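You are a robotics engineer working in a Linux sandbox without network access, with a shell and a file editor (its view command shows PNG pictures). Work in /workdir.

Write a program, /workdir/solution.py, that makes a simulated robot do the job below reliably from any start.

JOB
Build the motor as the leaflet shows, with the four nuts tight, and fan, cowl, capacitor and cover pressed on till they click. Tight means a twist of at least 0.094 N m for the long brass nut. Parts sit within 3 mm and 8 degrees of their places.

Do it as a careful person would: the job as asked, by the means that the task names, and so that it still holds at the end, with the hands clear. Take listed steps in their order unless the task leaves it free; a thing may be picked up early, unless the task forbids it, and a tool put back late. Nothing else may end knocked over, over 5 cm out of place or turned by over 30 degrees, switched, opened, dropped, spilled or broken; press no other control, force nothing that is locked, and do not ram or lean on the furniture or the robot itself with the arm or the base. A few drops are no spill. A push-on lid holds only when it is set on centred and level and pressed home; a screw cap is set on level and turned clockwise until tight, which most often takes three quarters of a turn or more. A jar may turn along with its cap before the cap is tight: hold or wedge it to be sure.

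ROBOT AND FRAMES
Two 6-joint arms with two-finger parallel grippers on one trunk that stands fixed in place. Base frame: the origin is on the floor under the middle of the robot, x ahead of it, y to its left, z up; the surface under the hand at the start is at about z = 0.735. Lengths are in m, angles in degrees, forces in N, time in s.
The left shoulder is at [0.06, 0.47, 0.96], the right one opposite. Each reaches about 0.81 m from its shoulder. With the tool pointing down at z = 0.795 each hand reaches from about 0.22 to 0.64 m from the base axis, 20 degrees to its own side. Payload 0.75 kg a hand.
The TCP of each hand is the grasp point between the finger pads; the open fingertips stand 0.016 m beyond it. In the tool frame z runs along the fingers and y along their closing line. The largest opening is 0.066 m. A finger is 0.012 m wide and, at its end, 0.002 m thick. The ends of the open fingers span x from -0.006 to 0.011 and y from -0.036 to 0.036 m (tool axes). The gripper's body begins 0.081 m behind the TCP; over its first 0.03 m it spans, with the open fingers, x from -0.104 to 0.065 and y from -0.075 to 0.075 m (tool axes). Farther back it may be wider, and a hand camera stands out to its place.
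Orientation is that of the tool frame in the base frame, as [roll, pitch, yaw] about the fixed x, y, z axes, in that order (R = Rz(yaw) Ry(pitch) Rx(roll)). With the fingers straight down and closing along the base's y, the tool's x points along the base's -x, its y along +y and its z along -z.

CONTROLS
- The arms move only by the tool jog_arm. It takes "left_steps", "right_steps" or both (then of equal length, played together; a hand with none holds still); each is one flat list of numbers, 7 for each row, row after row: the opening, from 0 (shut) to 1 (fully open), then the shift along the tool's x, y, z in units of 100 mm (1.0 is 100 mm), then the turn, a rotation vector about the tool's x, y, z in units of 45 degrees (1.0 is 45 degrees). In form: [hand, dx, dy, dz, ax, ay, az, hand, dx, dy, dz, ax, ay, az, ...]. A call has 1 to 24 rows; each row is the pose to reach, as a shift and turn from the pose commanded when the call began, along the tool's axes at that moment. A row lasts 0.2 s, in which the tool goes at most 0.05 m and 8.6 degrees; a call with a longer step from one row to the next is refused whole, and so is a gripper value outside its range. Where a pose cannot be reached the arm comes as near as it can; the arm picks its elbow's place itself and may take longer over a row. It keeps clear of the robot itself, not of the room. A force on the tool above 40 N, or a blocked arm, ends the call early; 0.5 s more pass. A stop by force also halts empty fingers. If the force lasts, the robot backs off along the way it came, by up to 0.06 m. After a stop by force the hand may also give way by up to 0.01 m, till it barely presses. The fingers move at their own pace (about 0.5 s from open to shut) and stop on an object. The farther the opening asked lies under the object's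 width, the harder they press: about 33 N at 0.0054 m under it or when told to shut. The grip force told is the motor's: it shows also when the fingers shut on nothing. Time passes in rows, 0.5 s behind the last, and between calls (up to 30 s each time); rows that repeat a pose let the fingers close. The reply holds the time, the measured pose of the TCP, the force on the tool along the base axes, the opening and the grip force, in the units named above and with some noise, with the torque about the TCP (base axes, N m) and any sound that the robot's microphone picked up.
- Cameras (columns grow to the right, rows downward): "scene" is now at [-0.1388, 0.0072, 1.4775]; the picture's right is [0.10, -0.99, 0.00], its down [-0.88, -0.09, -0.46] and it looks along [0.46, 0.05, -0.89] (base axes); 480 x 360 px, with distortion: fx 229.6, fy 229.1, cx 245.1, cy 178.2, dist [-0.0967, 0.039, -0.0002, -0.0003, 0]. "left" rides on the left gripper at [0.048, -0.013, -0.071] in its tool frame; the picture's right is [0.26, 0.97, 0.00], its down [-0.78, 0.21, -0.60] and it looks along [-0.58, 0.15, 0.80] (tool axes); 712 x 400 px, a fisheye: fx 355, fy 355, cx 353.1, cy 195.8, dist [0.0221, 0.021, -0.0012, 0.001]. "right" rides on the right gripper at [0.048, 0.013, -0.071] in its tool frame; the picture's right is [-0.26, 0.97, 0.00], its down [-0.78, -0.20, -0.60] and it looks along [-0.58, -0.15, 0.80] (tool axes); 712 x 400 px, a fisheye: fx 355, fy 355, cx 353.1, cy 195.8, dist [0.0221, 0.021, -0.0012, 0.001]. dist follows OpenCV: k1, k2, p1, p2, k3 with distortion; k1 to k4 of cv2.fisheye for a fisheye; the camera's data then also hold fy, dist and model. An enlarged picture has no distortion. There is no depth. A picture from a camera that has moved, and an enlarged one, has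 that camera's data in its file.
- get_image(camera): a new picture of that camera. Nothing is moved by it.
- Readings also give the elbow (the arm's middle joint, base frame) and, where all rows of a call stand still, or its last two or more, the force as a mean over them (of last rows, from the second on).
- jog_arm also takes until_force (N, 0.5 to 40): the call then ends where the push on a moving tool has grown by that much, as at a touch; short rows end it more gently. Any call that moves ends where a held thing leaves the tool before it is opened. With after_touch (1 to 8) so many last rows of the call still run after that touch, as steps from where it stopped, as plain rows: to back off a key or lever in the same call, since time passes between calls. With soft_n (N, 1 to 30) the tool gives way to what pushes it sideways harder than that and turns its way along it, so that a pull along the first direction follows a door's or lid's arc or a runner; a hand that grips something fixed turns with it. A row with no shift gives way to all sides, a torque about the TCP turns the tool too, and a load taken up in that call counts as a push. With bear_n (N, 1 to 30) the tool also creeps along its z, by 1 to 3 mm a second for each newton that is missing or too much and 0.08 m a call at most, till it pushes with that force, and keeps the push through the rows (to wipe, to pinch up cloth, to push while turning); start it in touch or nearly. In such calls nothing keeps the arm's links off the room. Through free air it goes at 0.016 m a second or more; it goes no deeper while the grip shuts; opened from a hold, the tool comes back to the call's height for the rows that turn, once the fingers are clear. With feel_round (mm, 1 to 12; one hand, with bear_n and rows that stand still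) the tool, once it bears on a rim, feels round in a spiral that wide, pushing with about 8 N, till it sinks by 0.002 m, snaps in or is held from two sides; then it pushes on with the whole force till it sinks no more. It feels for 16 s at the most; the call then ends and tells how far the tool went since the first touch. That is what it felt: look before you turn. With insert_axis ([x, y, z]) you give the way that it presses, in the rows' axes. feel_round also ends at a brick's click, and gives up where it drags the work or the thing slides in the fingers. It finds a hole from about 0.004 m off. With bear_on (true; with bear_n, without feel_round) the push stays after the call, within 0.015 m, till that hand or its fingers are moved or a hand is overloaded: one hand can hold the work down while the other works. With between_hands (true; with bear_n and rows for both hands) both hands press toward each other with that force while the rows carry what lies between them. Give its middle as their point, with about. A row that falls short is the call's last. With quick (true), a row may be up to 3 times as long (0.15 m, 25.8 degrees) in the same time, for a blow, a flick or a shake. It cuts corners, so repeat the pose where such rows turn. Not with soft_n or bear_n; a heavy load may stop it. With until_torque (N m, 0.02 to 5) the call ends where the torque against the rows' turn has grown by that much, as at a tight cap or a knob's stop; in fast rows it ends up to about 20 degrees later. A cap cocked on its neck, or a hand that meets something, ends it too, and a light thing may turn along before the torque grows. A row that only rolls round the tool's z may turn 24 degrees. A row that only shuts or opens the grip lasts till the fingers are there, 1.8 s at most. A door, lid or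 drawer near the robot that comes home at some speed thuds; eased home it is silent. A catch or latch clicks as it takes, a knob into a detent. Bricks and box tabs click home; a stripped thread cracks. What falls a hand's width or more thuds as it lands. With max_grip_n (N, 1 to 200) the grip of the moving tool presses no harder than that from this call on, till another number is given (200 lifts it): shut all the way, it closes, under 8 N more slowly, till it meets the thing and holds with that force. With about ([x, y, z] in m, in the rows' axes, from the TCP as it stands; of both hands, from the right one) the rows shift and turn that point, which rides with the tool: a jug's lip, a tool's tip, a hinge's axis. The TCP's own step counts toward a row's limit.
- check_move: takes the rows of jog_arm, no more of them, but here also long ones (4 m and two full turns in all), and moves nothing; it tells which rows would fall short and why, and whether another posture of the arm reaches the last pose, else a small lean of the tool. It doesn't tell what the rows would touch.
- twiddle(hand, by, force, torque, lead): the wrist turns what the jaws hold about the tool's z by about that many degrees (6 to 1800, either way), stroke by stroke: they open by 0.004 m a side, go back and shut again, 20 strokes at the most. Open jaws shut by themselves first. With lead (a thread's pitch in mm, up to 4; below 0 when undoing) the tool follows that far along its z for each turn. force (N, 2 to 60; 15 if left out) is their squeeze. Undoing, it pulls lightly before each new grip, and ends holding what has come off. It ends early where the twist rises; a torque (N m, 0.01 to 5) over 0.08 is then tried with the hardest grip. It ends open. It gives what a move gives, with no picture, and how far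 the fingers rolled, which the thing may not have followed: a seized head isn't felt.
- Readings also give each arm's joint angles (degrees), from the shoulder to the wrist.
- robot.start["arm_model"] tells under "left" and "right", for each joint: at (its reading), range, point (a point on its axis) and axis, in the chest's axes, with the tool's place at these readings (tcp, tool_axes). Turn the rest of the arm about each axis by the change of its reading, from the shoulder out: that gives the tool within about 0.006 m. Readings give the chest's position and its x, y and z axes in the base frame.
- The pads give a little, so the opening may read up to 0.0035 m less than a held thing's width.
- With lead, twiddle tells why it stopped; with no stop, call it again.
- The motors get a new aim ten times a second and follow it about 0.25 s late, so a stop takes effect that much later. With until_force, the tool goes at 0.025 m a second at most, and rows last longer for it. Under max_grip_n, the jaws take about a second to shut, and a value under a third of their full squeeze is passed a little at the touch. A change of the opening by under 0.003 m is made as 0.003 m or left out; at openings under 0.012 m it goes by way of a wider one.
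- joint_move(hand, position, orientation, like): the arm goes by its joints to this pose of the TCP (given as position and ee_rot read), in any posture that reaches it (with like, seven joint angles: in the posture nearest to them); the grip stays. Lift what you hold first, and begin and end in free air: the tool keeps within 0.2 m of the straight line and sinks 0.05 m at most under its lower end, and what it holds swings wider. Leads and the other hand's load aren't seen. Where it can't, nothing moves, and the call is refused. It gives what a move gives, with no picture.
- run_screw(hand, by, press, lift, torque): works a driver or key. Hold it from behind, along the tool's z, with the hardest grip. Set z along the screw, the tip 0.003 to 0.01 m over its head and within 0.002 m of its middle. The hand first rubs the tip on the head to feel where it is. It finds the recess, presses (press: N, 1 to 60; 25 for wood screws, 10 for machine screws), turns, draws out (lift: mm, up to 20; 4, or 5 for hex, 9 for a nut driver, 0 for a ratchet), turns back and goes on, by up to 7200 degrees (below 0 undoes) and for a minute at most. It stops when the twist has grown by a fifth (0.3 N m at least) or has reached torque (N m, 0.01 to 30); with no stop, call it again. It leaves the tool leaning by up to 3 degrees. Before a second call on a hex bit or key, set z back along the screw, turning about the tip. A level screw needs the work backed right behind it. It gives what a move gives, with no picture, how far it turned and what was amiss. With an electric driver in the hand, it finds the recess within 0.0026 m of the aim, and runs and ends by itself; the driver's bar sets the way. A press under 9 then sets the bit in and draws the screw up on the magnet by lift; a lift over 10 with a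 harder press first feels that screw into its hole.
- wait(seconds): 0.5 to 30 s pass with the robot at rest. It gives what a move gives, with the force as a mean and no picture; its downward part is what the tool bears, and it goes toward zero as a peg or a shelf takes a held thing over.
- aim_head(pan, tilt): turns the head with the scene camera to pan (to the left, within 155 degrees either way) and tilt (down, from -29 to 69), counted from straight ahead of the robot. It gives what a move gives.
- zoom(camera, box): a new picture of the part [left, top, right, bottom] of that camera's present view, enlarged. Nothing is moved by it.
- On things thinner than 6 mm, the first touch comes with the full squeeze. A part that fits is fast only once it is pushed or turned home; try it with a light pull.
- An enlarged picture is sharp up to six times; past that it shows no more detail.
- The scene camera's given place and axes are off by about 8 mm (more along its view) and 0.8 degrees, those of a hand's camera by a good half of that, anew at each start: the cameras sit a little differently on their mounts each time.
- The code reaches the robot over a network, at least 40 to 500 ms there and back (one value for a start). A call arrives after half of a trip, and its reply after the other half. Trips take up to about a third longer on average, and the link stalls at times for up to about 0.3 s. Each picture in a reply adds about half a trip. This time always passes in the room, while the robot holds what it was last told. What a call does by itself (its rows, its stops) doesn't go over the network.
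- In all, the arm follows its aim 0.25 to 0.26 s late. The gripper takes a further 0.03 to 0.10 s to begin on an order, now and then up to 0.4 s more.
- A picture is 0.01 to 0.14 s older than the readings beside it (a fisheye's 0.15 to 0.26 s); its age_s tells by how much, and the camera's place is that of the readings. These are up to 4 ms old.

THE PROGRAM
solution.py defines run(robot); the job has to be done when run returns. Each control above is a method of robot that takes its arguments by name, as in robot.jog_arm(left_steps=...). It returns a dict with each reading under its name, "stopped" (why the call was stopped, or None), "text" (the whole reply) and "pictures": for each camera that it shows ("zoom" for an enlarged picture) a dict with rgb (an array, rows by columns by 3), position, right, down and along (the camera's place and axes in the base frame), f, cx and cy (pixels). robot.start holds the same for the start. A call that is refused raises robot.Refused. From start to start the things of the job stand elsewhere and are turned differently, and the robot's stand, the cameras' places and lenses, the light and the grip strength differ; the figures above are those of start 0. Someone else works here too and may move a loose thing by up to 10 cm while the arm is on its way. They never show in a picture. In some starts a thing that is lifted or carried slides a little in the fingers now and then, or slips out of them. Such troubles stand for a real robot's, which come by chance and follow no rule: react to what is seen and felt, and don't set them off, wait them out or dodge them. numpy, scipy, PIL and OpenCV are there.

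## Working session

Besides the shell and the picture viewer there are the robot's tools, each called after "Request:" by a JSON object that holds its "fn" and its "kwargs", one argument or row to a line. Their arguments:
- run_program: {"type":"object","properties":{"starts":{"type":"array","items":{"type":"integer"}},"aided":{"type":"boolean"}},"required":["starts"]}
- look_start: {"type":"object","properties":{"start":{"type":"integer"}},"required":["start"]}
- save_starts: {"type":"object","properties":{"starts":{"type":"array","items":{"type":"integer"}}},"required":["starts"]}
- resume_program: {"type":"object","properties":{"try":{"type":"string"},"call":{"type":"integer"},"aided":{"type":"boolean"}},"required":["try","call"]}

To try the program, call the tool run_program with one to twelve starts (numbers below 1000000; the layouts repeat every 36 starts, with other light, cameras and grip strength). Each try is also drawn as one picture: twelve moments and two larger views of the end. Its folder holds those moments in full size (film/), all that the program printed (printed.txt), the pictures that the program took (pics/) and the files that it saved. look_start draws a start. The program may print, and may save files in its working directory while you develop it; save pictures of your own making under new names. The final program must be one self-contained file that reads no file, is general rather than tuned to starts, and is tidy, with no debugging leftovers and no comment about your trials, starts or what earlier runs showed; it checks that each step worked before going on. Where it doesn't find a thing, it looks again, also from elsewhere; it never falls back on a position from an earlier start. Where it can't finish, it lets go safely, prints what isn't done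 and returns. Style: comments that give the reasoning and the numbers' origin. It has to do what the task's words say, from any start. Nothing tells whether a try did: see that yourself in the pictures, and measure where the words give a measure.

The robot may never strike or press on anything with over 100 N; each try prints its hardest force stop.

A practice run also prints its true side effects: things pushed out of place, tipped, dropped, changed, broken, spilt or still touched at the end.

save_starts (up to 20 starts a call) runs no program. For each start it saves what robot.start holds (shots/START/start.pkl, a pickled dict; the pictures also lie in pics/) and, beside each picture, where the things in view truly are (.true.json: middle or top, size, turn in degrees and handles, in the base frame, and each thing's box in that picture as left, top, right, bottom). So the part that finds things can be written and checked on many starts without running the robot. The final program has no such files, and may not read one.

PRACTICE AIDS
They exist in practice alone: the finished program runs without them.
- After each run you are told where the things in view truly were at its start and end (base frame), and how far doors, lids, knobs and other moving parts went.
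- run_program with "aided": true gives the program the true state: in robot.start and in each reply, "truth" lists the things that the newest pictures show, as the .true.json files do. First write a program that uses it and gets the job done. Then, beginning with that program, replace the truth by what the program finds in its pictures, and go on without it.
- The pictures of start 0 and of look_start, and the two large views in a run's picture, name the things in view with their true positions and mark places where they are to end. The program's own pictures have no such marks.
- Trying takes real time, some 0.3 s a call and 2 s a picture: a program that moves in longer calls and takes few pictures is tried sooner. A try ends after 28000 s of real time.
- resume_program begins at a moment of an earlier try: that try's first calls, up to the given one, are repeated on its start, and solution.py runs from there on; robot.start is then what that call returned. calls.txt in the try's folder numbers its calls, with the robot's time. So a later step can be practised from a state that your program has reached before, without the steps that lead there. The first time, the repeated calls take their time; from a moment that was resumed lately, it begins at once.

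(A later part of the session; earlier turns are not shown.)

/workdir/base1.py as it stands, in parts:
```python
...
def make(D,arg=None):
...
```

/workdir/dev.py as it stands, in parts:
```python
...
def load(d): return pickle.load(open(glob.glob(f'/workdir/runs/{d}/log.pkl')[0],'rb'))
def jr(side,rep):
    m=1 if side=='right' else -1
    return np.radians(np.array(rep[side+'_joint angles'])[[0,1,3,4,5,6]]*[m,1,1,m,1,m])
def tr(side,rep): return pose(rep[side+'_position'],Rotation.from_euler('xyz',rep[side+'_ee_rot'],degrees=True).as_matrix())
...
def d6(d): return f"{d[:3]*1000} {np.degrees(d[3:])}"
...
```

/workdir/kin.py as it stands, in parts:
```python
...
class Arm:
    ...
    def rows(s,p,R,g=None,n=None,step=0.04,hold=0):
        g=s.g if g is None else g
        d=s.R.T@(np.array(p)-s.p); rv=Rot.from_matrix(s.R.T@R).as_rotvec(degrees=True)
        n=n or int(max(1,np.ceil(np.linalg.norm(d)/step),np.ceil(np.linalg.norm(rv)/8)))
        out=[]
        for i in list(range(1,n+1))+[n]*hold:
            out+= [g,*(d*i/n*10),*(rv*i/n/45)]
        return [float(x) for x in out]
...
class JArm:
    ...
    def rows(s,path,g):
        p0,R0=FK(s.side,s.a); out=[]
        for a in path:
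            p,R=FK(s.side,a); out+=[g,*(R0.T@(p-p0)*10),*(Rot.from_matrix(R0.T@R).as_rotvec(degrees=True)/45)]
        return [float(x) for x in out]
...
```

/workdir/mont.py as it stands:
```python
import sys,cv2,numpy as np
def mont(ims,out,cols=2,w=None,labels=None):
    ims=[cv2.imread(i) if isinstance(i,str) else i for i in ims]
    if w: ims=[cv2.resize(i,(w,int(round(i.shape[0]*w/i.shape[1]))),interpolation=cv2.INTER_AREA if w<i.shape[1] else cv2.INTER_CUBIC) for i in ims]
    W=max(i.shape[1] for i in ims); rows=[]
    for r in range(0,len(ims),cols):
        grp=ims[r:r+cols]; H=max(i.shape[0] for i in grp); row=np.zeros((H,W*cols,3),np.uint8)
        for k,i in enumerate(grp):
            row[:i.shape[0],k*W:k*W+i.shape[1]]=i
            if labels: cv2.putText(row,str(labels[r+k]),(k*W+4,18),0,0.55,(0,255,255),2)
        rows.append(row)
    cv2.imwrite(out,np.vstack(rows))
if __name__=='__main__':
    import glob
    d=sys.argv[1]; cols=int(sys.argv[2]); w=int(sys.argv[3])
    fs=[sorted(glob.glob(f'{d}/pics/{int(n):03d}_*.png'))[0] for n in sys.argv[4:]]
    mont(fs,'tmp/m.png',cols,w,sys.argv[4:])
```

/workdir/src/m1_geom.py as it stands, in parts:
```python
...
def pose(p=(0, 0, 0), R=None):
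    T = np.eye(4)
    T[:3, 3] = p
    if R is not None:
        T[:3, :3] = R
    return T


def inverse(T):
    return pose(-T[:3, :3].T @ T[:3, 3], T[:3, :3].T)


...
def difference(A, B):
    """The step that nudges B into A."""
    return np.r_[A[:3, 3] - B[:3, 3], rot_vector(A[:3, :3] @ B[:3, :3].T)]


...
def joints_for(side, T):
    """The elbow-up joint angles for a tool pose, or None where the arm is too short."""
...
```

View /workdir/tmp/m.png

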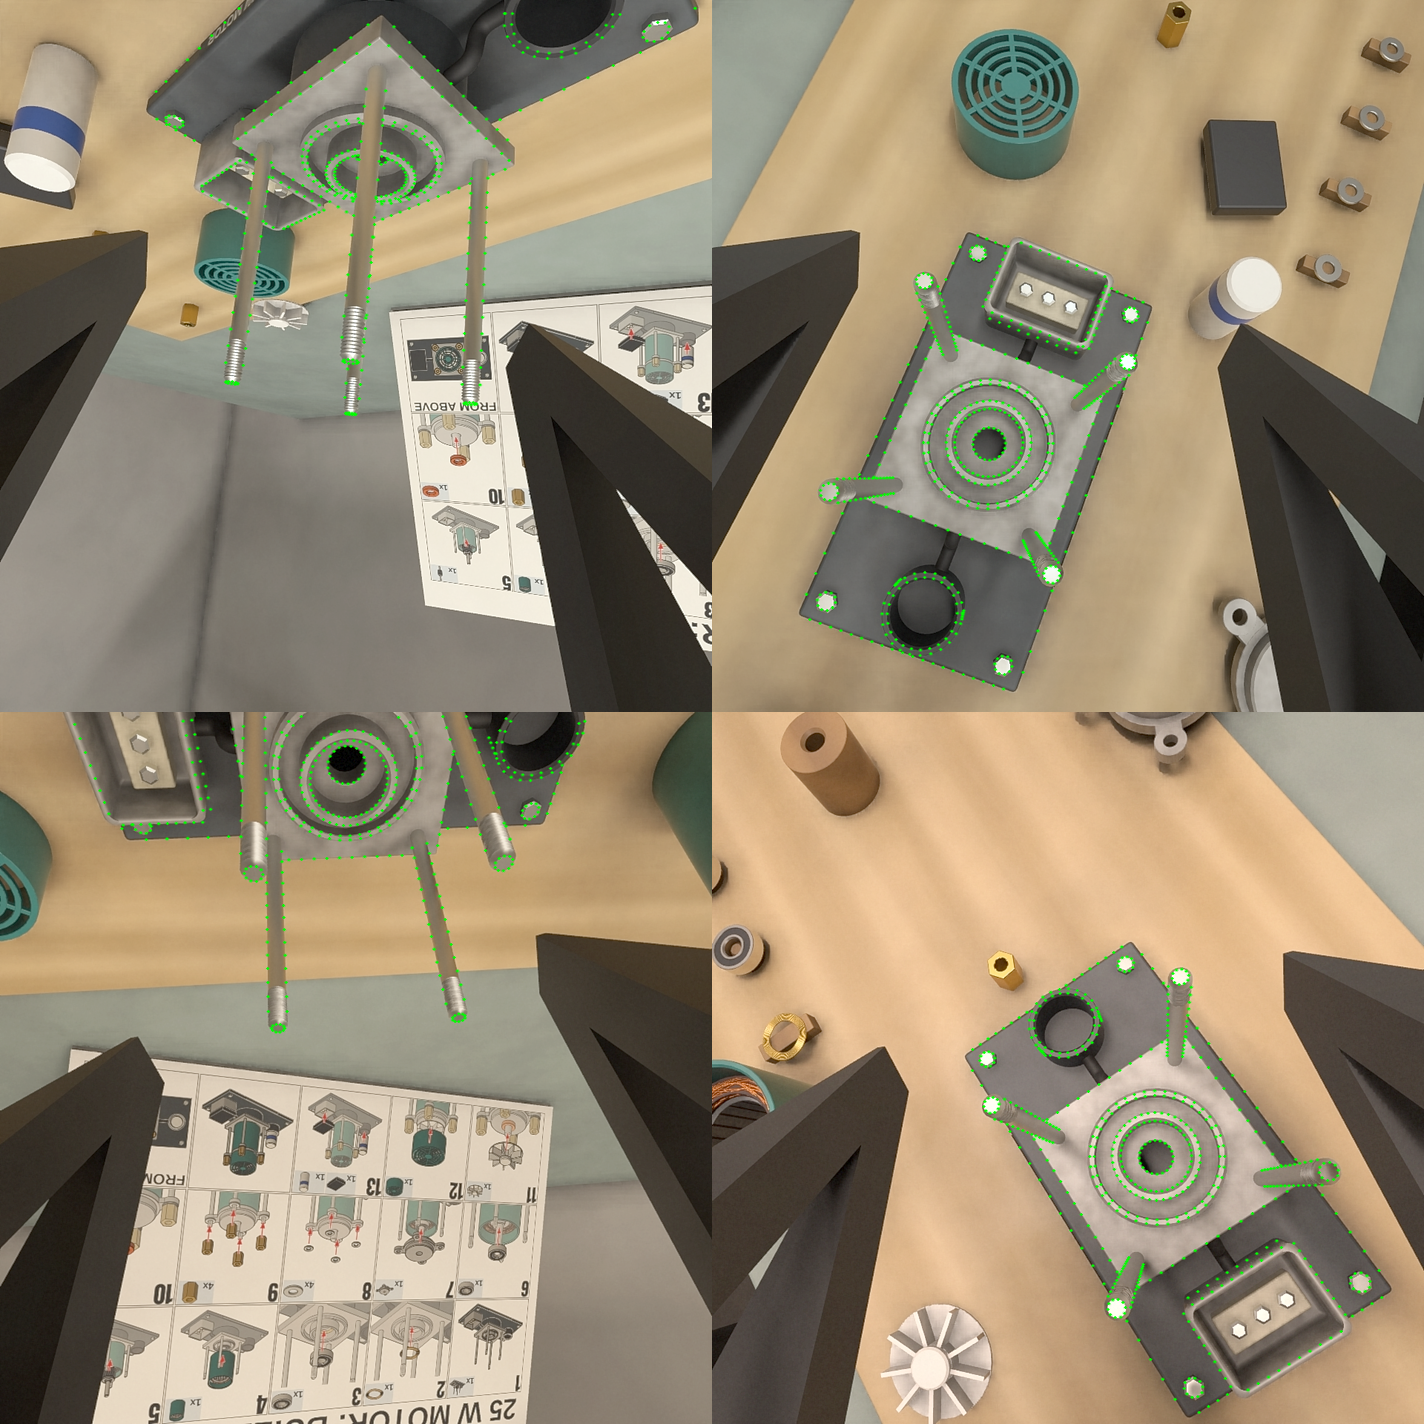

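```bash
cd /workdir
cat > kerr.py <<'EOF'
from dev import *
import base1
D,T,items=pickle.load(open('tmp/base1.pkl','rb')); sh=base1.make(D); rows=[]
for it in items:
    X,ag=fit([(it['view'],sh)],T.get(it['key'],it['T']),np.r_[[.03]*3,[5*DEG]*3],np.array([1.5,1,.7,.5])*MM); it['view']._smooth={}
    true=pose(it['M'])@inverse(X)@it['tool']; s=it['side']; qr=jr(s,it['rep']); qt=joints_for(s,true)
    rows.append((it['key'],s,it['m'],ag,qr,true,tr(s,it['rep']),it['rep'][s+'_contact_force']))
    if it['m']=='get_image' and it['key'][0] in('006_start0','006_start15'): print(it['key'][1],s[0],round(ag,2),np.degrees(qr).round(0),'dq',np.degrees(qt-qr),'d',d6(difference(true,tr(s,it['rep']))))
pickle.dump(rows,open('tmp/kerr.pkl','wb'))
d=np.array([difference(b[5],a[5]) for a,b in zip(rows,rows[1:]) if a[0]==b[0] and a[3]>.6]); print('zoom-raw',d6(d.mean(0)),d6(d.std(0)))
EOF
python3 kerr.py
```

```text
24 l 0.83 [-52.  40.  51.  -0.  90.  -0.] dq [-1.8  -0.08  0.86  4.01 -2.76  0.61] d [ 1.61 -7.56 -3.21] [ 0.87 -4.38 -2.72]
30 l 0.84 [-52.  40.  51.  -0.  90.  -0.] dq [-1.82 -0.02  0.73  4.04 -2.72  0.56] d [ 1.45 -7.68 -3.14] [ 0.93 -4.37 -2.63]
35 l 0.85 [-51.  41.  51.  -0.  90.   0.] dq [-1.89  0.14  0.41  3.97 -2.56  0.63] d [ 1.64 -7.73 -3.38] [ 0.96 -4.33 -2.81]
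40 l 0.88 [-52.  41.  50.   0.  90.  -0.] dq [-1.97  0.01  0.73  4.08 -2.7   0.59] d [ 1.43 -7.88 -3.23] [ 0.9  -4.41 -2.81]
45 l 0.85 [-51.  40.  51.  -0.  90.   0.] dq [-1.91 -0.01  0.71  4.05 -2.76  0.57] d [ 1.49 -7.76 -3.46] [ 0.93 -4.38 -2.66]
47 l 0.9 [-52.  20.  88.  -0.  55.   0.] dq [-2.07  0.13  0.49  4.72 -2.5  -0.2 ] d [-0.63 -8.48 -0.51] [ 1.18 -4.62 -3.59]
50 l 0.79 [-52.   5. 127.  -1.  10.   2.] dq [-2.32  0.34  0.31 11.97 -2.6  -7.57] d [ -6.69 -11.2    1.47] [ 0.82 -4.42 -4.7 ]
53 l 0.74 [-62.  22.  85.  23.  62. -64.] dq [-1.96  0.58 -0.14  4.48 -1.55  0.38] d [ -1.17 -11.88   1.87] [ 1.17 -4.07 -4.24]
56 l 0.82 [-41.  23.  84. -23.  62.  65.] dq [-1.89 -0.13  0.91  3.75 -3.16  0.78] d [-0.44 -4.99 -5.56] [ 1.46 -4.65 -2.7 ]
60 l 0.82 [ -46.   22.   87.  -20.   48. -139.] dq [-2.06  0.09  0.48  4.67 -2.5   0.08] d [-2.61 -5.8  -3.9 ] [ 1.8  -4.66 -3.03]
63 l 0.83 [ -43.   18.  103.  -60.   30. -100.] dq [-2.09 -0.02  0.7   4.06 -3.28  0.68] d [-6.45 -3.4  -7.61] [ 2.92 -4.67 -2.37]
66 l 0.8 [-39.  27.  82. -42.  62. -96.] dq [-1.85 -0.21  0.93  4.07 -3.05  0.93] d [-3.04 -3.14 -9.96] [ 2.16 -4.7  -2.19]
79 r 0.79 [58. 47. 38.  0. 96.  0.] dq [-0.18 -0.99  1.84  1.02 -1.46 -2.76] d [-1.55  0.63  0.05] [1.1  0.56 2.65]
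85 r 0.79 [57. 47. 37. -0. 96. -0.] dq [-0.16 -0.86  1.67  0.95 -1.39 -2.71] d [-1.56  0.89  0.05] [1.03 0.49 2.62]
90 r 0.78 [58. 49. 38.  0. 96.  0.] dq [-0.17 -0.89  1.71  1.   -1.39 -2.76] d [-1.48  0.74  0.06] [1.1  0.61 2.63]
95 r 0.79 [57. 48. 38.  0. 96. -0.] dq [-0.07 -0.95  1.84  0.94 -1.46 -2.59] d [-1.93  1.02  0.04] [1.08 0.55 2.58]
100 r 0.79 [58. 47. 38. -0. 96.  0.] dq [-0.16 -0.92  1.84  0.99 -1.51 -2.79] d [-1.63  0.91 -0.24] [1.07 0.55 2.68]
102 r 0.84 [58. 37. 61.  0. 65.  0.] dq [-0.19 -0.48  0.78  1.02 -0.9  -2.8 ] d [-1.01  0.7   0.68] [ 0.61 -0.2   2.38]
105 r 0.77 [ 58.  18. 108.  -0.  15.   0.] dq [-0.29 -0.22  0.4   1.36 -0.9  -3.29] d [ 1.07 -0.14  0.93] [ 0.01 -1.15  1.49]
108 r 0.79 [ 67.  40.  56. -21.  72.  58.] dq [-0.11 -0.26  0.49  0.6  -0.49 -2.43] d [-0.66  0.11 -0.33] [-0.47  0.34  2.27]
111 r 0.79 [ 48.  40.  55.  21.  73. -58.] dq [-0.27 -0.51  0.82  1.41 -0.64 -3.05] d [-1.15  0.84  1.92] [ 1.43 -0.42  2.2 ]
115 r 0.84 [ 52.  40.  59.  17.  58. 144.] dq [-0.26 -0.36  0.51  0.65 -0.24 -2.68] d [-0.06 -0.51  1.14] [ 0.45 -0.8   2.06]
118 r 0.83 [ 50.  32.  81.  48.  34. 115.] dq [-0.22 -0.16  0.08  0.53 -0.19 -2.55] d [ 1.59 -0.39  1.4 ] [ 0.25 -1.65  1.2 ]
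121 r 0.83 [ 47.  46.  50.  38.  72. 107.] dq [-0.2  -0.47  0.84  0.83 -0.6  -3.05] d [0.25 0.03 1.72] [ 1.42 -1.33  1.76]
4 r 0.78 [44. 39. 52.  0. 90.  0.] dq [-1.49 -1.05  1.49  3.96 -1.    1.45] d [-1.12 -1.18  2.37] [ 3.21  2.46 -3.09]
10 r 0.78 [44. 39. 52.  0. 90. -0.] dq [-1.54 -0.97  1.32  4.04 -0.82  1.52] d [-1.05 -1.14  2.4 ] [ 3.22  2.45 -3.1 ]
15 r 0.81 [44. 40. 53.  0. 90.  0.] dq [-1.5  -1.02  1.47  4.05 -1.02  1.43] d [-1.02 -1.24  2.41] [ 3.16  2.43 -3.2 ]
20 r 0.8 [44. 40. 52.  0. 90. -0.] dq [-1.59 -0.93  1.34  4.05 -0.85  1.46] d [-0.88 -1.23  2.55] [ 3.18  2.45 -3.18]
25 r 0.79 [44. 39. 53. -0. 90.  0.] dq [-1.51 -1.04  1.51  4.06 -1.08  1.44] d [-1.03 -1.47  2.16] [ 3.23  2.44 -3.12]
27 r 0.75 [44. 19. 89.  0. 54. -0.] dq [-1.63 -0.81  0.97  4.34 -0.67  1.11] d [ 0.02 -2.48  2.42] [ 3.56  2.72 -4.03]
33 r 0.78 [44. 18. 90.  0. 54. -0.] dq [-1.6  -0.8   0.91  4.44 -0.84  1.12] d [ 0.36 -2.74  2.49] [ 3.67  2.75 -3.98]
38 r 0.76 [44. 19. 90.  0. 54.  0.] dq [-1.69 -0.77  0.9   4.42 -0.74  1.14] d [ 0.14 -2.65  2.34] [ 3.58  2.73 -4.08]
43 r 0.8 [44. 19. 89.  0. 54. -0.] dq [-1.69 -0.78  0.96  4.49 -0.78  1.  ] d [ 0.1  -2.78  2.7 ] [ 3.63  2.76 -4.04]
48 r 0.76 [44. 18. 90.  0. 54.  0.] dq [-1.7  -0.86  0.94  4.36 -0.59  1.05] d [ 0.07 -2.81  2.67] [ 3.61  2.77 -3.99]
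50 r 0.75 [ 44.   5. 128.  -1.  10.   1.] dq [-1.89 -0.55  0.5   9.82 -0.41 -4.43] d [ 5.16 -7.06  2.12] [ 3.57  2.68 -4.98]
53 r 0.81 [ 55.  22.  86. -23.  62.  65.] dq [-1.56 -0.88  0.78  4.09 -0.36  1.5 ] d [-2.01 -5.61 -1.6 ] [ 3.15  2.99 -3.95]
56 r 0.78 [ 33.  22.  85.  23.  62. -65.] dq [-1.71 -0.37  0.52  4.7  -0.01  0.95] d [ 2.2  -0.53  6.4 ] [ 3.61  2.85 -3.82]
60 r 0.79 [ 38.  22.  88.  20.  48. 139.] dq [-1.44 -0.69  0.83  4.18 -0.11  1.27] d [ 1.89 -3.13  4.97] [ 3.3   2.98 -4.  ]
63 r 0.8 [ 35.  17. 104.  60.  30. 100.] dq [-1.47 -0.6   0.67  4.33  0.26  1.05] d [ 6.85 -6.45  5.95] [ 3.33  3.09 -4.2 ]
66 r 0.81 [31. 26. 83. 42. 62. 95.] dq [-1.51 -0.52  0.83  4.    0.04  1.27] d [ 4.61 -2.45  8.39] [ 3.    2.98 -3.77]
zoom-raw [ 0.1  -0.04 -0.06] [ 0.01  0.06 -0.02] [0.24 0.18 0.25] [0.1  0.09 0.05]
```

```bash
cd /workdir; ls; wc -l src/*.py *.py
```

```text
an1.py
an2.py
an3.py
an4.py
an5.py
ba0.py
ba1.py
base1.py
dev.py
ef.py
fing.py
kerr.py
kin.py
lib0.py
mont.py
pics
runs
shots
solution.py
src
start0
tmp
  126 src/m1_geom.py
  278 src/m2_vision.py
   19 src/m3_shapes.py
   17 an1.py
   11 an2.py
   12 an3.py
   16 an4.py
    9 an5.py
   31 ba0.py
   50 ba1.py
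   46 base1.py
   43 dev.py
   58 ef.py
   35 fing.py
   10 kerr.py
  119 kin.py
   25 lib0.py
   17 mont.py
  154 solution.py
 1076 total
```

```bash
cd /workdir; cat src/m1_geom.py src/m2_vision.py src/m3_shapes.py
```

```text
import itertools

import cv2
import numpy as np
from scipy.spatial.transform import Rotation

MM = 0.001
DEG = np.pi / 180
UP = np.array([0.0, 0.0, 1.0])


# ---------------------------------------------------------------- poses

def rot_x(a):
    c, s = np.cos(a), np.sin(a)
    return np.array([[1, 0, 0], [0, c, -s], [0, s, c]])


def rot_y(a):
    c, s = np.cos(a), np.sin(a)
    return np.array([[c, 0, s], [0, 1, 0], [-s, 0, c]])


def rot_z(a):
    c, s = np.cos(a), np.sin(a)
    return np.array([[c, -s, 0], [s, c, 0], [0, 0, 1]])


def rot(vector):
    return cv2.Rodrigues(np.asarray(vector, float))[0]


def rot_vector(R):
    return Rotation.from_matrix(R).as_rotvec()


def unit(v):
    v = np.asarray(v, float)
    return v / np.maximum(np.linalg.norm(v, axis=-1, keepdims=True), 1e-12)


def wrap(angle, period=2 * np.pi):
    return (angle + period / 2) % period - period / 2


def pose(p=(0, 0, 0), R=None):
    T = np.eye(4)
    T[:3, 3] = p
    if R is not None:
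        T[:3, :3] = R
    return T


def inverse(T):
    return pose(-T[:3, :3].T @ T[:3, 3], T[:3, :3].T)


def apply(T, points):
    return np.asarray(points, float) @ T[:3, :3].T + T[:3, 3]


def shifted(T, by):
    return pose(T[:3, 3] + by, T[:3, :3])


def nudged(T, step):
    """T shifted by step[:3] and turned about its own origin by step[3:], both in the outer axes."""
    return pose(T[:3, 3] + step[:3], rot(step[3:]) @ T[:3, :3])


def difference(A, B):
    """The step that nudges B into A."""
    return np.r_[A[:3, 3] - B[:3, 3], rot_vector(A[:3, :3] @ B[:3, :3].T)]


def blend(A, B, share):
    return nudged(A, share * difference(B, A))


def tilt_of(T):
    return np.arccos(np.clip(T[2, 2], -1, 1))


def yaw_of(T):
    return np.arctan2(T[1, 0] - T[0, 1], T[0, 0] + T[1, 1])


def tool_axes(heading, lean, over=False):
    """The tool leaning from straight down toward `heading`, its closing line level.

    With `over` it is rolled by half a turn, so that the hand camera looks from above.
    """
    return rot_z(heading) @ rot_y(np.pi - lean) @ rot_z(np.pi * over)


# ---------------------------------------------------------------- the arm's kinematics
# Lengths as robot.start["arm_model"] gives them. The upper arm has a sideways offset, hence CRANK.

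UPPER_ARM, FOREARM, WRIST_TO_TCP, CRANK = 0.30585, 0.300, 0.1997, 11.227 * DEG
SHOULDER = {"left": np.array([0.06, 0.47, 0.96]), "right": np.array([0.06, -0.47, 0.96])}


def forward(side, q):
    upper, fore = q[1] + CRANK, q[1] + q[2]
    wrist = SHOULDER[side] + rot_z(q[0]) @ [UPPER_ARM * np.sin(upper) + FOREARM * np.sin(fore), 0,
                                            UPPER_ARM * np.cos(upper) + FOREARM * np.cos(fore)]
    R = rot_z(q[0]) @ rot_y(fore) @ rot_z(q[3]) @ rot_y(q[4]) @ rot_z(q[5])
    return pose(wrist + WRIST_TO_TCP * R[:, 2], R)


def joints_for(side, T):
    """The elbow-up joint angles for a tool pose, or None where the arm is too short."""
    w = T[:3, 3] - WRIST_TO_TCP * T[:3, 2] - SHOULDER[side]
    c = (w @ w - UPPER_ARM ** 2 - FOREARM ** 2) / (2 * UPPER_ARM * FOREARM)
    if abs(c) >= 1:
        return None
    bend, waist = np.arccos(c), np.arctan2(w[1], w[0])
    upper = np.arctan2(np.hypot(w[0], w[1]), w[2]) - np.arctan2(FOREARM * np.sin(bend), UPPER_ARM + FOREARM * c)
    M = (rot_z(waist) @ rot_y(upper + bend)).T @ T[:3, :3]
    return np.array([waist, upper - CRANK, bend + CRANK, np.arctan2(M[1, 2], M[0, 2]),
                     np.arccos(np.clip(M[2, 2], -1, 1)), np.arctan2(M[2, 1], -M[2, 0])])


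def jacobian(side, q):
    T = forward(side, q)
    return np.column_stack([difference(forward(side, q + d), T) / 1e-5 for d in 1e-5 * np.eye(6)])
# ---------------------------------------------------------------- models of solid things

class Shape:
    """A rigid thing: the edges that a camera sees on it, and the solids that hide edges and block hands.

    All sizes are given in mm. An edge with a radius is a rounded one or a cylinder's wall: it shows
    where the line of sight grazes it.
    """

    def __init__(self):
        self.edges = np.zeros((0, 7))  # point, tangent, signed radius
        self.tubes, self.hulls = [], []

    def _edge(self, points, tangents, radius):
        for r in (radius, -radius) if radius else (0,):
            self.edges = np.vstack([self.edges, np.c_[points * MM, unit(tangents), np.full(len(points), r * MM)]])
        return self

    def line(self, a, b, count=10, radius=0):
        a, b = np.array(a, float), np.array(b, float)
        share = (np.arange(count)[:, None] + 0.75) / (count + 0.5)
        return self._edge(a + share * (b - a), np.tile(b - a, (count, 1)), radius)

    def loop(self, corners, count=10, radius=0):
        for a, b in zip(corners, np.roll(corners, 1, axis=0)):
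            self.line(a, b, count, radius)
        return self

    def ring(self, r, z, at=(0, 0), count=40, radius=0):
        a = (np.arange(count) + 0.3) * 2 * np.pi / count
        points = np.c_[at[0] + r * np.cos(a), at[1] + r * np.sin(a), np.full(count, z)]
        return self._edge(points, np.c_[-np.sin(a), np.cos(a), 0 * a], radius)

    def wall(self, r, low, high, at=(0, 0), count=10):
        return self.line((*at, low), (*at, high), count, r)

    def tube(self, inner, outer, low, high, at=(0, 0)):
        self.tubes.append(np.array([*at, inner, outer, low, high]) * MM)
        return self

    def prism(self, outline, low, high):
        """A convex solid on a counter-clockwise outline."""
        outline = np.array(outline, float)[:, :2] * MM
        along = np.roll(outline, -1, axis=0) - outline
        normal = unit(np.c_[along[:, 1], -along[:, 0]])
        self.hulls.append(np.vstack([np.c_[normal, 0 * normal[:, 0], (normal * outline).sum(1)],
                                     [0, 0, 1, high * MM], [0, 0, -1, -low * MM]]))
        return self

    def rounded_block(self, hx, hy, low, high, radius, at=(0, 0), count=16):
        for z in (low + radius, high - radius):
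            self.loop(rectangle(hx - radius, hy - radius, z, at), count, radius)
        self.prism(rectangle(hx - radius, hy - radius, 0, at), low, high)
        return self.prism(rectangle(hx, hy, 0, at), low + radius, high - radius)

    def outline(self, eye):
        """The edges' points and tangents as seen from `eye`, both in the shape's own frame."""
        P, T, r = self.edges[:, :3], self.edges[:, 3:6], self.edges[:, 6:]
        out = eye - P
        out -= (out * T).sum(1, keepdims=True) * T
        far = np.maximum(np.linalg.norm(out, axis=1, keepdims=True), np.abs(r) + 1e-6)
        out /= far
        return P + r * r / far * out + r * np.sqrt(1 - (r / far) ** 2) * np.cross(T, out), T

    def hides(self, P, eye, skin):
        """Which points lie behind the solids, each made thinner by `skin`."""
        D = eye - P
        D = np.where(np.abs(D) < 1e-9, 1e-9, D)
        flat = D[:, 0] ** 2 + D[:, 1] ** 2
        hidden = np.zeros(len(P), bool)
        for x, y, inner, outer, low, high in self.tubes:
            ox, oy = P[:, 0] - x, P[:, 1] - y
            mid = -(ox * D[:, 0] + oy * D[:, 1]) / flat
            miss = (ox * ox + oy * oy) / flat - mid * mid
            half = np.sqrt(np.maximum((outer - skin) ** 2 / flat - miss, 0))
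            t0, t1 = (low + skin - P[:, 2]) / D[:, 2], (high - skin - P[:, 2]) / D[:, 2]
            enter = np.maximum(np.maximum(mid - half, np.minimum(t0, t1)), 0)
            leave = np.minimum(np.minimum(mid + half, np.maximum(t0, t1)), 1)
            bore = np.sqrt(np.maximum((inner + skin) ** 2 / flat - miss, 0)) * (inner > 0)
            hidden |= (enter < leave) & ~((mid - bore <= enter) & (leave <= mid + bore))
        for hull in self.hulls:
            speed = D @ hull[:, :3].T
            t = (hull[:, 3] - skin - P @ hull[:, :3].T) / np.where(np.abs(speed) < 1e-12, 1e-12, speed)
            enter = np.where(speed < 0, t, 0).max(1, initial=0)
            hidden |= enter < np.where(speed >= 0, t, 1).min(1, initial=1)
        return hidden

    def distance(self, P):
        """How far points lie outside the solids (a lower bound near the corners of prisms)."""
        gap = np.full(len(P), np.inf)
        for x, y, inner, outer, low, high in self.tubes:
            r = np.hypot(P[:, 0] - x, P[:, 1] - y)
            dr = np.maximum(r - outer, inner - r) if inner else r - outer
            dz = np.maximum(low - P[:, 2], P[:, 2] - high)
            gap = np.minimum(gap, np.where((dr > 0) & (dz > 0), np.hypot(dr, dz), np.maximum(dr, dz)))
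        for hull in self.hulls:
            gap = np.minimum(gap, (P @ hull[:, :3].T - hull[:, 3]).max(1))
        return gap


def rectangle(hx, hy, z, at=(0, 0)):
    return [(at[0] + sx * hx, at[1] + sy * hy, z) for sx, sy in ((1, 1), (-1, 1), (-1, -1), (1, -1))]


# ---------------------------------------------------------------- pictures

class View:
    """A picture with its lens, the camera's pose as best known, and what is known to block the sight."""

    def __init__(self, picture, camera=None, blockers=()):
        self.rgb = picture["rgb"]
        self.focal = np.array([picture["f"], picture.get("fy", picture["f"])])
        self.centre = np.array([picture["cx"], picture["cy"]])
        self.model, self.dist = picture.get("model"), picture.get("dist")
        self.given = pose(picture["position"], Rotation.from_matrix(
            np.array([picture["right"], picture["down"], picture["along"]]).T).as_matrix())
        self.camera = self.given if camera is None else camera
        self.blockers = list(blockers)
        # The square root evens out the grain between dark and bright parts.
        self.tone = np.sqrt(self.rgb.astype(np.float32) + 4)
        self._smooth = {}

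    def smooth(self, sigma):
        if sigma not in self._smooth:
            self._smooth[sigma] = cv2.GaussianBlur(self.tone, (0, 0), sigma)
        return self._smooth[sigma]

    def project(self, points):
        X = apply(inverse(self.camera), np.atleast_2d(points))
        if self.model == "fisheye":
            r = np.maximum(np.hypot(X[:, 0], X[:, 1]), 1e-12)
            angle = np.arctan2(r, X[:, 2])
            xy = X[:, :2] * (angle * np.polyval([*self.dist[::-1], 1], angle ** 2) / r)[:, None]
        else:
            xy = X[:, :2] / np.maximum(X[:, 2:], 1e-4)
            if self.model:  # the head camera's tangential terms are under a tenth of a pixel
                xy = xy * np.polyval([self.dist[1], self.dist[0], 1], (xy ** 2).sum(1))[:, None]
        return xy * self.focal + self.centre

    def rays(self, pixels):
        xy = (np.atleast_2d(pixels) - self.centre) / self.focal
        seen = np.maximum(np.linalg.norm(xy, axis=1), 1e-12)
        r = seen
        if self.model:
            terms = [*self.dist[::-1], 1] if self.model == "fisheye" else [self.dist[1], self.dist[0], 1]
            for _ in range(8):
                r = seen / np.polyval(terms, r * r)
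        angle = r if self.model == "fisheye" else np.arctan(r)
        return np.c_[xy * (np.sin(angle) / seen)[:, None], np.cos(angle)] @ self.camera[:3, :3].T

    def on_level(self, pixels, z):
        eye, rays = self.camera[:3, 3], self.rays(pixels)
        return eye + rays * ((z - eye[2]) / np.minimum(rays[:, 2], -1e-3))[:, None]

    def pixels_per_metre(self, point):
        X = apply(inverse(self.camera), point)
        return self.focal[0] / (np.linalg.norm(X) if self.model == "fisheye" else max(X[2], 0.02))

    def contains(self, pixels, margin=3):
        height, width = self.rgb.shape[:2]
        return ((pixels >= margin) & (pixels <= [width - 1 - margin, height - 1 - margin])).all(-1)

    def blocked(self, points, skin=-1.0 * MM):
        hidden = np.zeros(len(points), bool)
        for shape, T in self.blockers:
            back = inverse(T)
            hidden |= shape.hides(apply(back, points), apply(back, self.camera[:3, 3]), skin)
        return hidden

    def outline(self, shape, T):
        """The visible edge points of a shape at T: in space, in the picture, and the normals there."""
        eye = apply(inverse(T), self.camera[:3, 3])
        P, tangent = shape.outline(eye)
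        seen = ~shape.hides(P, eye, 0.1 * MM)
        P, tangent = apply(T, P[seen]), tangent[seen] @ T[:3, :3].T
        uv = self.project(P)
        seen = self.contains(uv) & ~self.blocked(P)
        P, uv = P[seen], uv[seen]
        along = unit(self.project(P + 1e-4 * tangent[seen]) - uv)
        return P, uv, np.c_[along[:, 1], -along[:, 0]]

    def edges_near(self, uv, normal, reach):
        """For each point, the offset along its normal (pixels) and the strength of the likeliest edge."""
        steps = np.arange(-reach - 1.5, reach + 1.6, 0.5)
        across = np.c_[-normal[:, 1], normal[:, 0]]
        profile = sum(sample(self.smooth(0.9), (uv + k * across)[:, None] + steps[:, None] * normal[:, None])
                      for k in (-1.5, 0, 1.5)) / 3
        slope, steps = np.linalg.norm(profile[:, 2:] - profile[:, :-2], axis=2), steps[1:-1]
        middle = slope[:, 1:-1]
        merit = np.where((middle >= slope[:, :-2]) & (middle > slope[:, 2:]),
                         np.sqrt(middle) * np.exp(-(steps[1:-1] / reach) ** 2), 0)
        i, j = np.arange(len(uv)), merit.argmax(1) + 1
        a, b, c = slope[i, j - 1], slope[i, j], slope[i, j + 1]
        offset = steps[j] + 0.25 * np.clip((a - c) / np.minimum(a - 2 * b + c, -1e-6), -1, 1)
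        return offset, b * (merit.max(1) > 0)

    def edge_fit(self, uv, normal, sigma):
        """0 to 1 for each point: is there an edge that runs the expected way?"""
        key = ("slopes", sigma)
        if key not in self._smooth:
            gx, gy = (cv2.Sobel(self.smooth(sigma), cv2.CV_32F, k, 1 - k, scale=sigma / 8) for k in (1, 0))
            xx, xy, yy = (gx * gx).sum(2), (gx * gy).sum(2), (gy * gy).sum(2)
            # Doubled angle, as light-to-dark and dark-to-light count alike; 0.2 is a faint but real edge.
            self._smooth[key] = np.dstack([xx - yy, 2 * xy]) / (xx + yy + 0.2 ** 2)[..., None]
        doubled = np.stack([normal[..., 0] ** 2 - normal[..., 1] ** 2, 2 * normal[..., 0] * normal[..., 1]], -1)
        agree = (sample(self._smooth[key], uv, cv2.BORDER_CONSTANT) * doubled).sum(-1)
        return np.maximum(agree, 0) ** 2


def sample(image, pixels, border=cv2.BORDER_REPLICATE):
    """Bilinear samples at an array of pixel positions of two or three dimensions."""
    grid = np.asarray(pixels, np.float32)
    out = cv2.remap(image, grid if grid.ndim == 3 else grid[None], None, cv2.INTER_LINEAR, borderMode=border)
    return out if grid.ndim == 3 else out[0]


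# ---------------------------------------------------------------- fitting models to pictures

def seek(view, shape, guesses, radius, grain, level=True):
    """Slide each guessed pose over the picture, `radius` metres at most; return the best pose and its score.

    The pose found keeps its height if `level`, else its distance from the camera.
    """
    best = (guesses[0], 0.0)
    for T in guesses:
        P, uv, normal = view.outline(shape, T)
        if len(P) < 12:
            continue
        keep = slice(None, None, 1 + len(P) // 250)
        middle = P.mean(0)
        scale = view.pixels_per_metre(middle)
        step = float(np.clip(round(grain * scale), 1, 6))
        ticks = np.arange(-int(radius * scale / step), int(radius * scale / step) + 1) * step
        shifts = np.array([s for s in itertools.product(ticks, ticks) if np.hypot(*s) <= radius * scale])
        scores = np.concatenate([view.edge_fit(uv[keep] + part[:, None], normal[keep], step).mean(1)
                                 for part in np.array_split(shifts, 1 + len(shifts) // 4000)])
        if scores.max() > best[1]:
            pixel, eye = view.project(middle) + shifts[scores.argmax()], view.camera[:3, 3]
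            there = (view.on_level(pixel, middle[2]) if level
                     else eye + view.rays(pixel) * np.linalg.norm(middle - eye))[0]
            best = (shifted(T, there - middle), scores.max())
    return best


def fit(items, T, spread, reaches, prior=None):
    """Refine a pose on the edges of (view, shape) pairs.

    `spread` gives the standard deviations of shift and turn about `prior` (or T); `reaches` how far
    (metres) edges are sought in each round. Returns the pose and the share of edge points that agree.
    """
    prior = T if prior is None else prior
    stiff = np.diag(1 / np.square(spread))
    agree = 0.0
    for reach in reaches:
        rows, misses, trust, slack = [], [], [], []
        for view, shape in items:
            P, uv, normal = view.outline(shape, T)
            if len(P) < 6:
                continue
            scale = view.pixels_per_metre(P.mean(0))
            offset, strength = view.edges_near(uv, normal, max(reach * scale, 2.0))
            pull = np.column_stack([((view.project(P + d) - uv) * normal).sum(1) / 1e-4 for d in 1e-4 * np.eye(3)])
            rows.append(np.c_[pull, np.cross(P - T[:3, 3], pull)] / scale)
            misses.append(offset / scale)
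            trust.append(np.clip((strength - 0.1) / 0.4, 0, 1))
            slack.append(np.full(len(P), max(reach / 3, 0.6 / scale)))
        if not rows:
            return T, 0.0
        J, miss, trust, slack = (np.concatenate(x) for x in (rows, misses, trust, slack))
        step = np.zeros(6)
        for _ in range(4):
            weight = trust / (1 + ((miss - J @ step) / slack) ** 2) ** 2
            # Neighbouring points share the model's errors: all together count as 40 points good to 0.15 mm.
            weight = weight * min(1, 40 / max(weight.sum(), 1e-9)) / np.maximum(0.15 * MM, slack / 3) ** 2
            step = np.linalg.solve(J.T * weight @ J + stiff, J.T @ (weight * miss) - stiff @ difference(T, prior))
        T = nudged(T, step)
        agree = np.mean((np.abs(miss - J @ step) < 1.5 * slack) & (trust > 0.2))
    return T, agree
def fingers(width):
    """Both fingers in the tool frame, `width` (m) apart. Only the three sharp outlines of each are edges."""
    shape, h = Shape(), width / MM / 2
    for s in (1, -1):
        shape.line((8.5, s * h, 16), (-1.25, s * h, 16), 10)
        shape.line((-1.25, s * h, 16), (-15.7, s * (h + 3.95), -24), 20)
        shape.line((8.5, s * (h + 2.1), 16), (14.5, s * (h + 15.2), -14), 20)
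    return shape


def finger_solids(width):
    shape, h = Shape(), width / 2
    for s in (1, -1):
        # Each face as a normal and a point on it: inner, outer, the two flanks, tip, root.
        faces = [((0, -s, -0.099), (0, s * h, 16 * MM)), ((0, s, 0.437), (0, s * (h + 2.1 * MM), 16 * MM)),
                 ((1, 0, 0.2), (8.5 * MM, 0, 16 * MM)), ((-1, 0, 0.361), (-1.25 * MM, 0, 16 * MM)),
                 ((0, 0, 1), (0, 0, 16 * MM)), ((0, 0, -1), (0, 0, -60 * MM))]
        shape.hulls.append(np.array([[*unit(n), unit(n) @ p] for n, p in faces]))
    return shape
```

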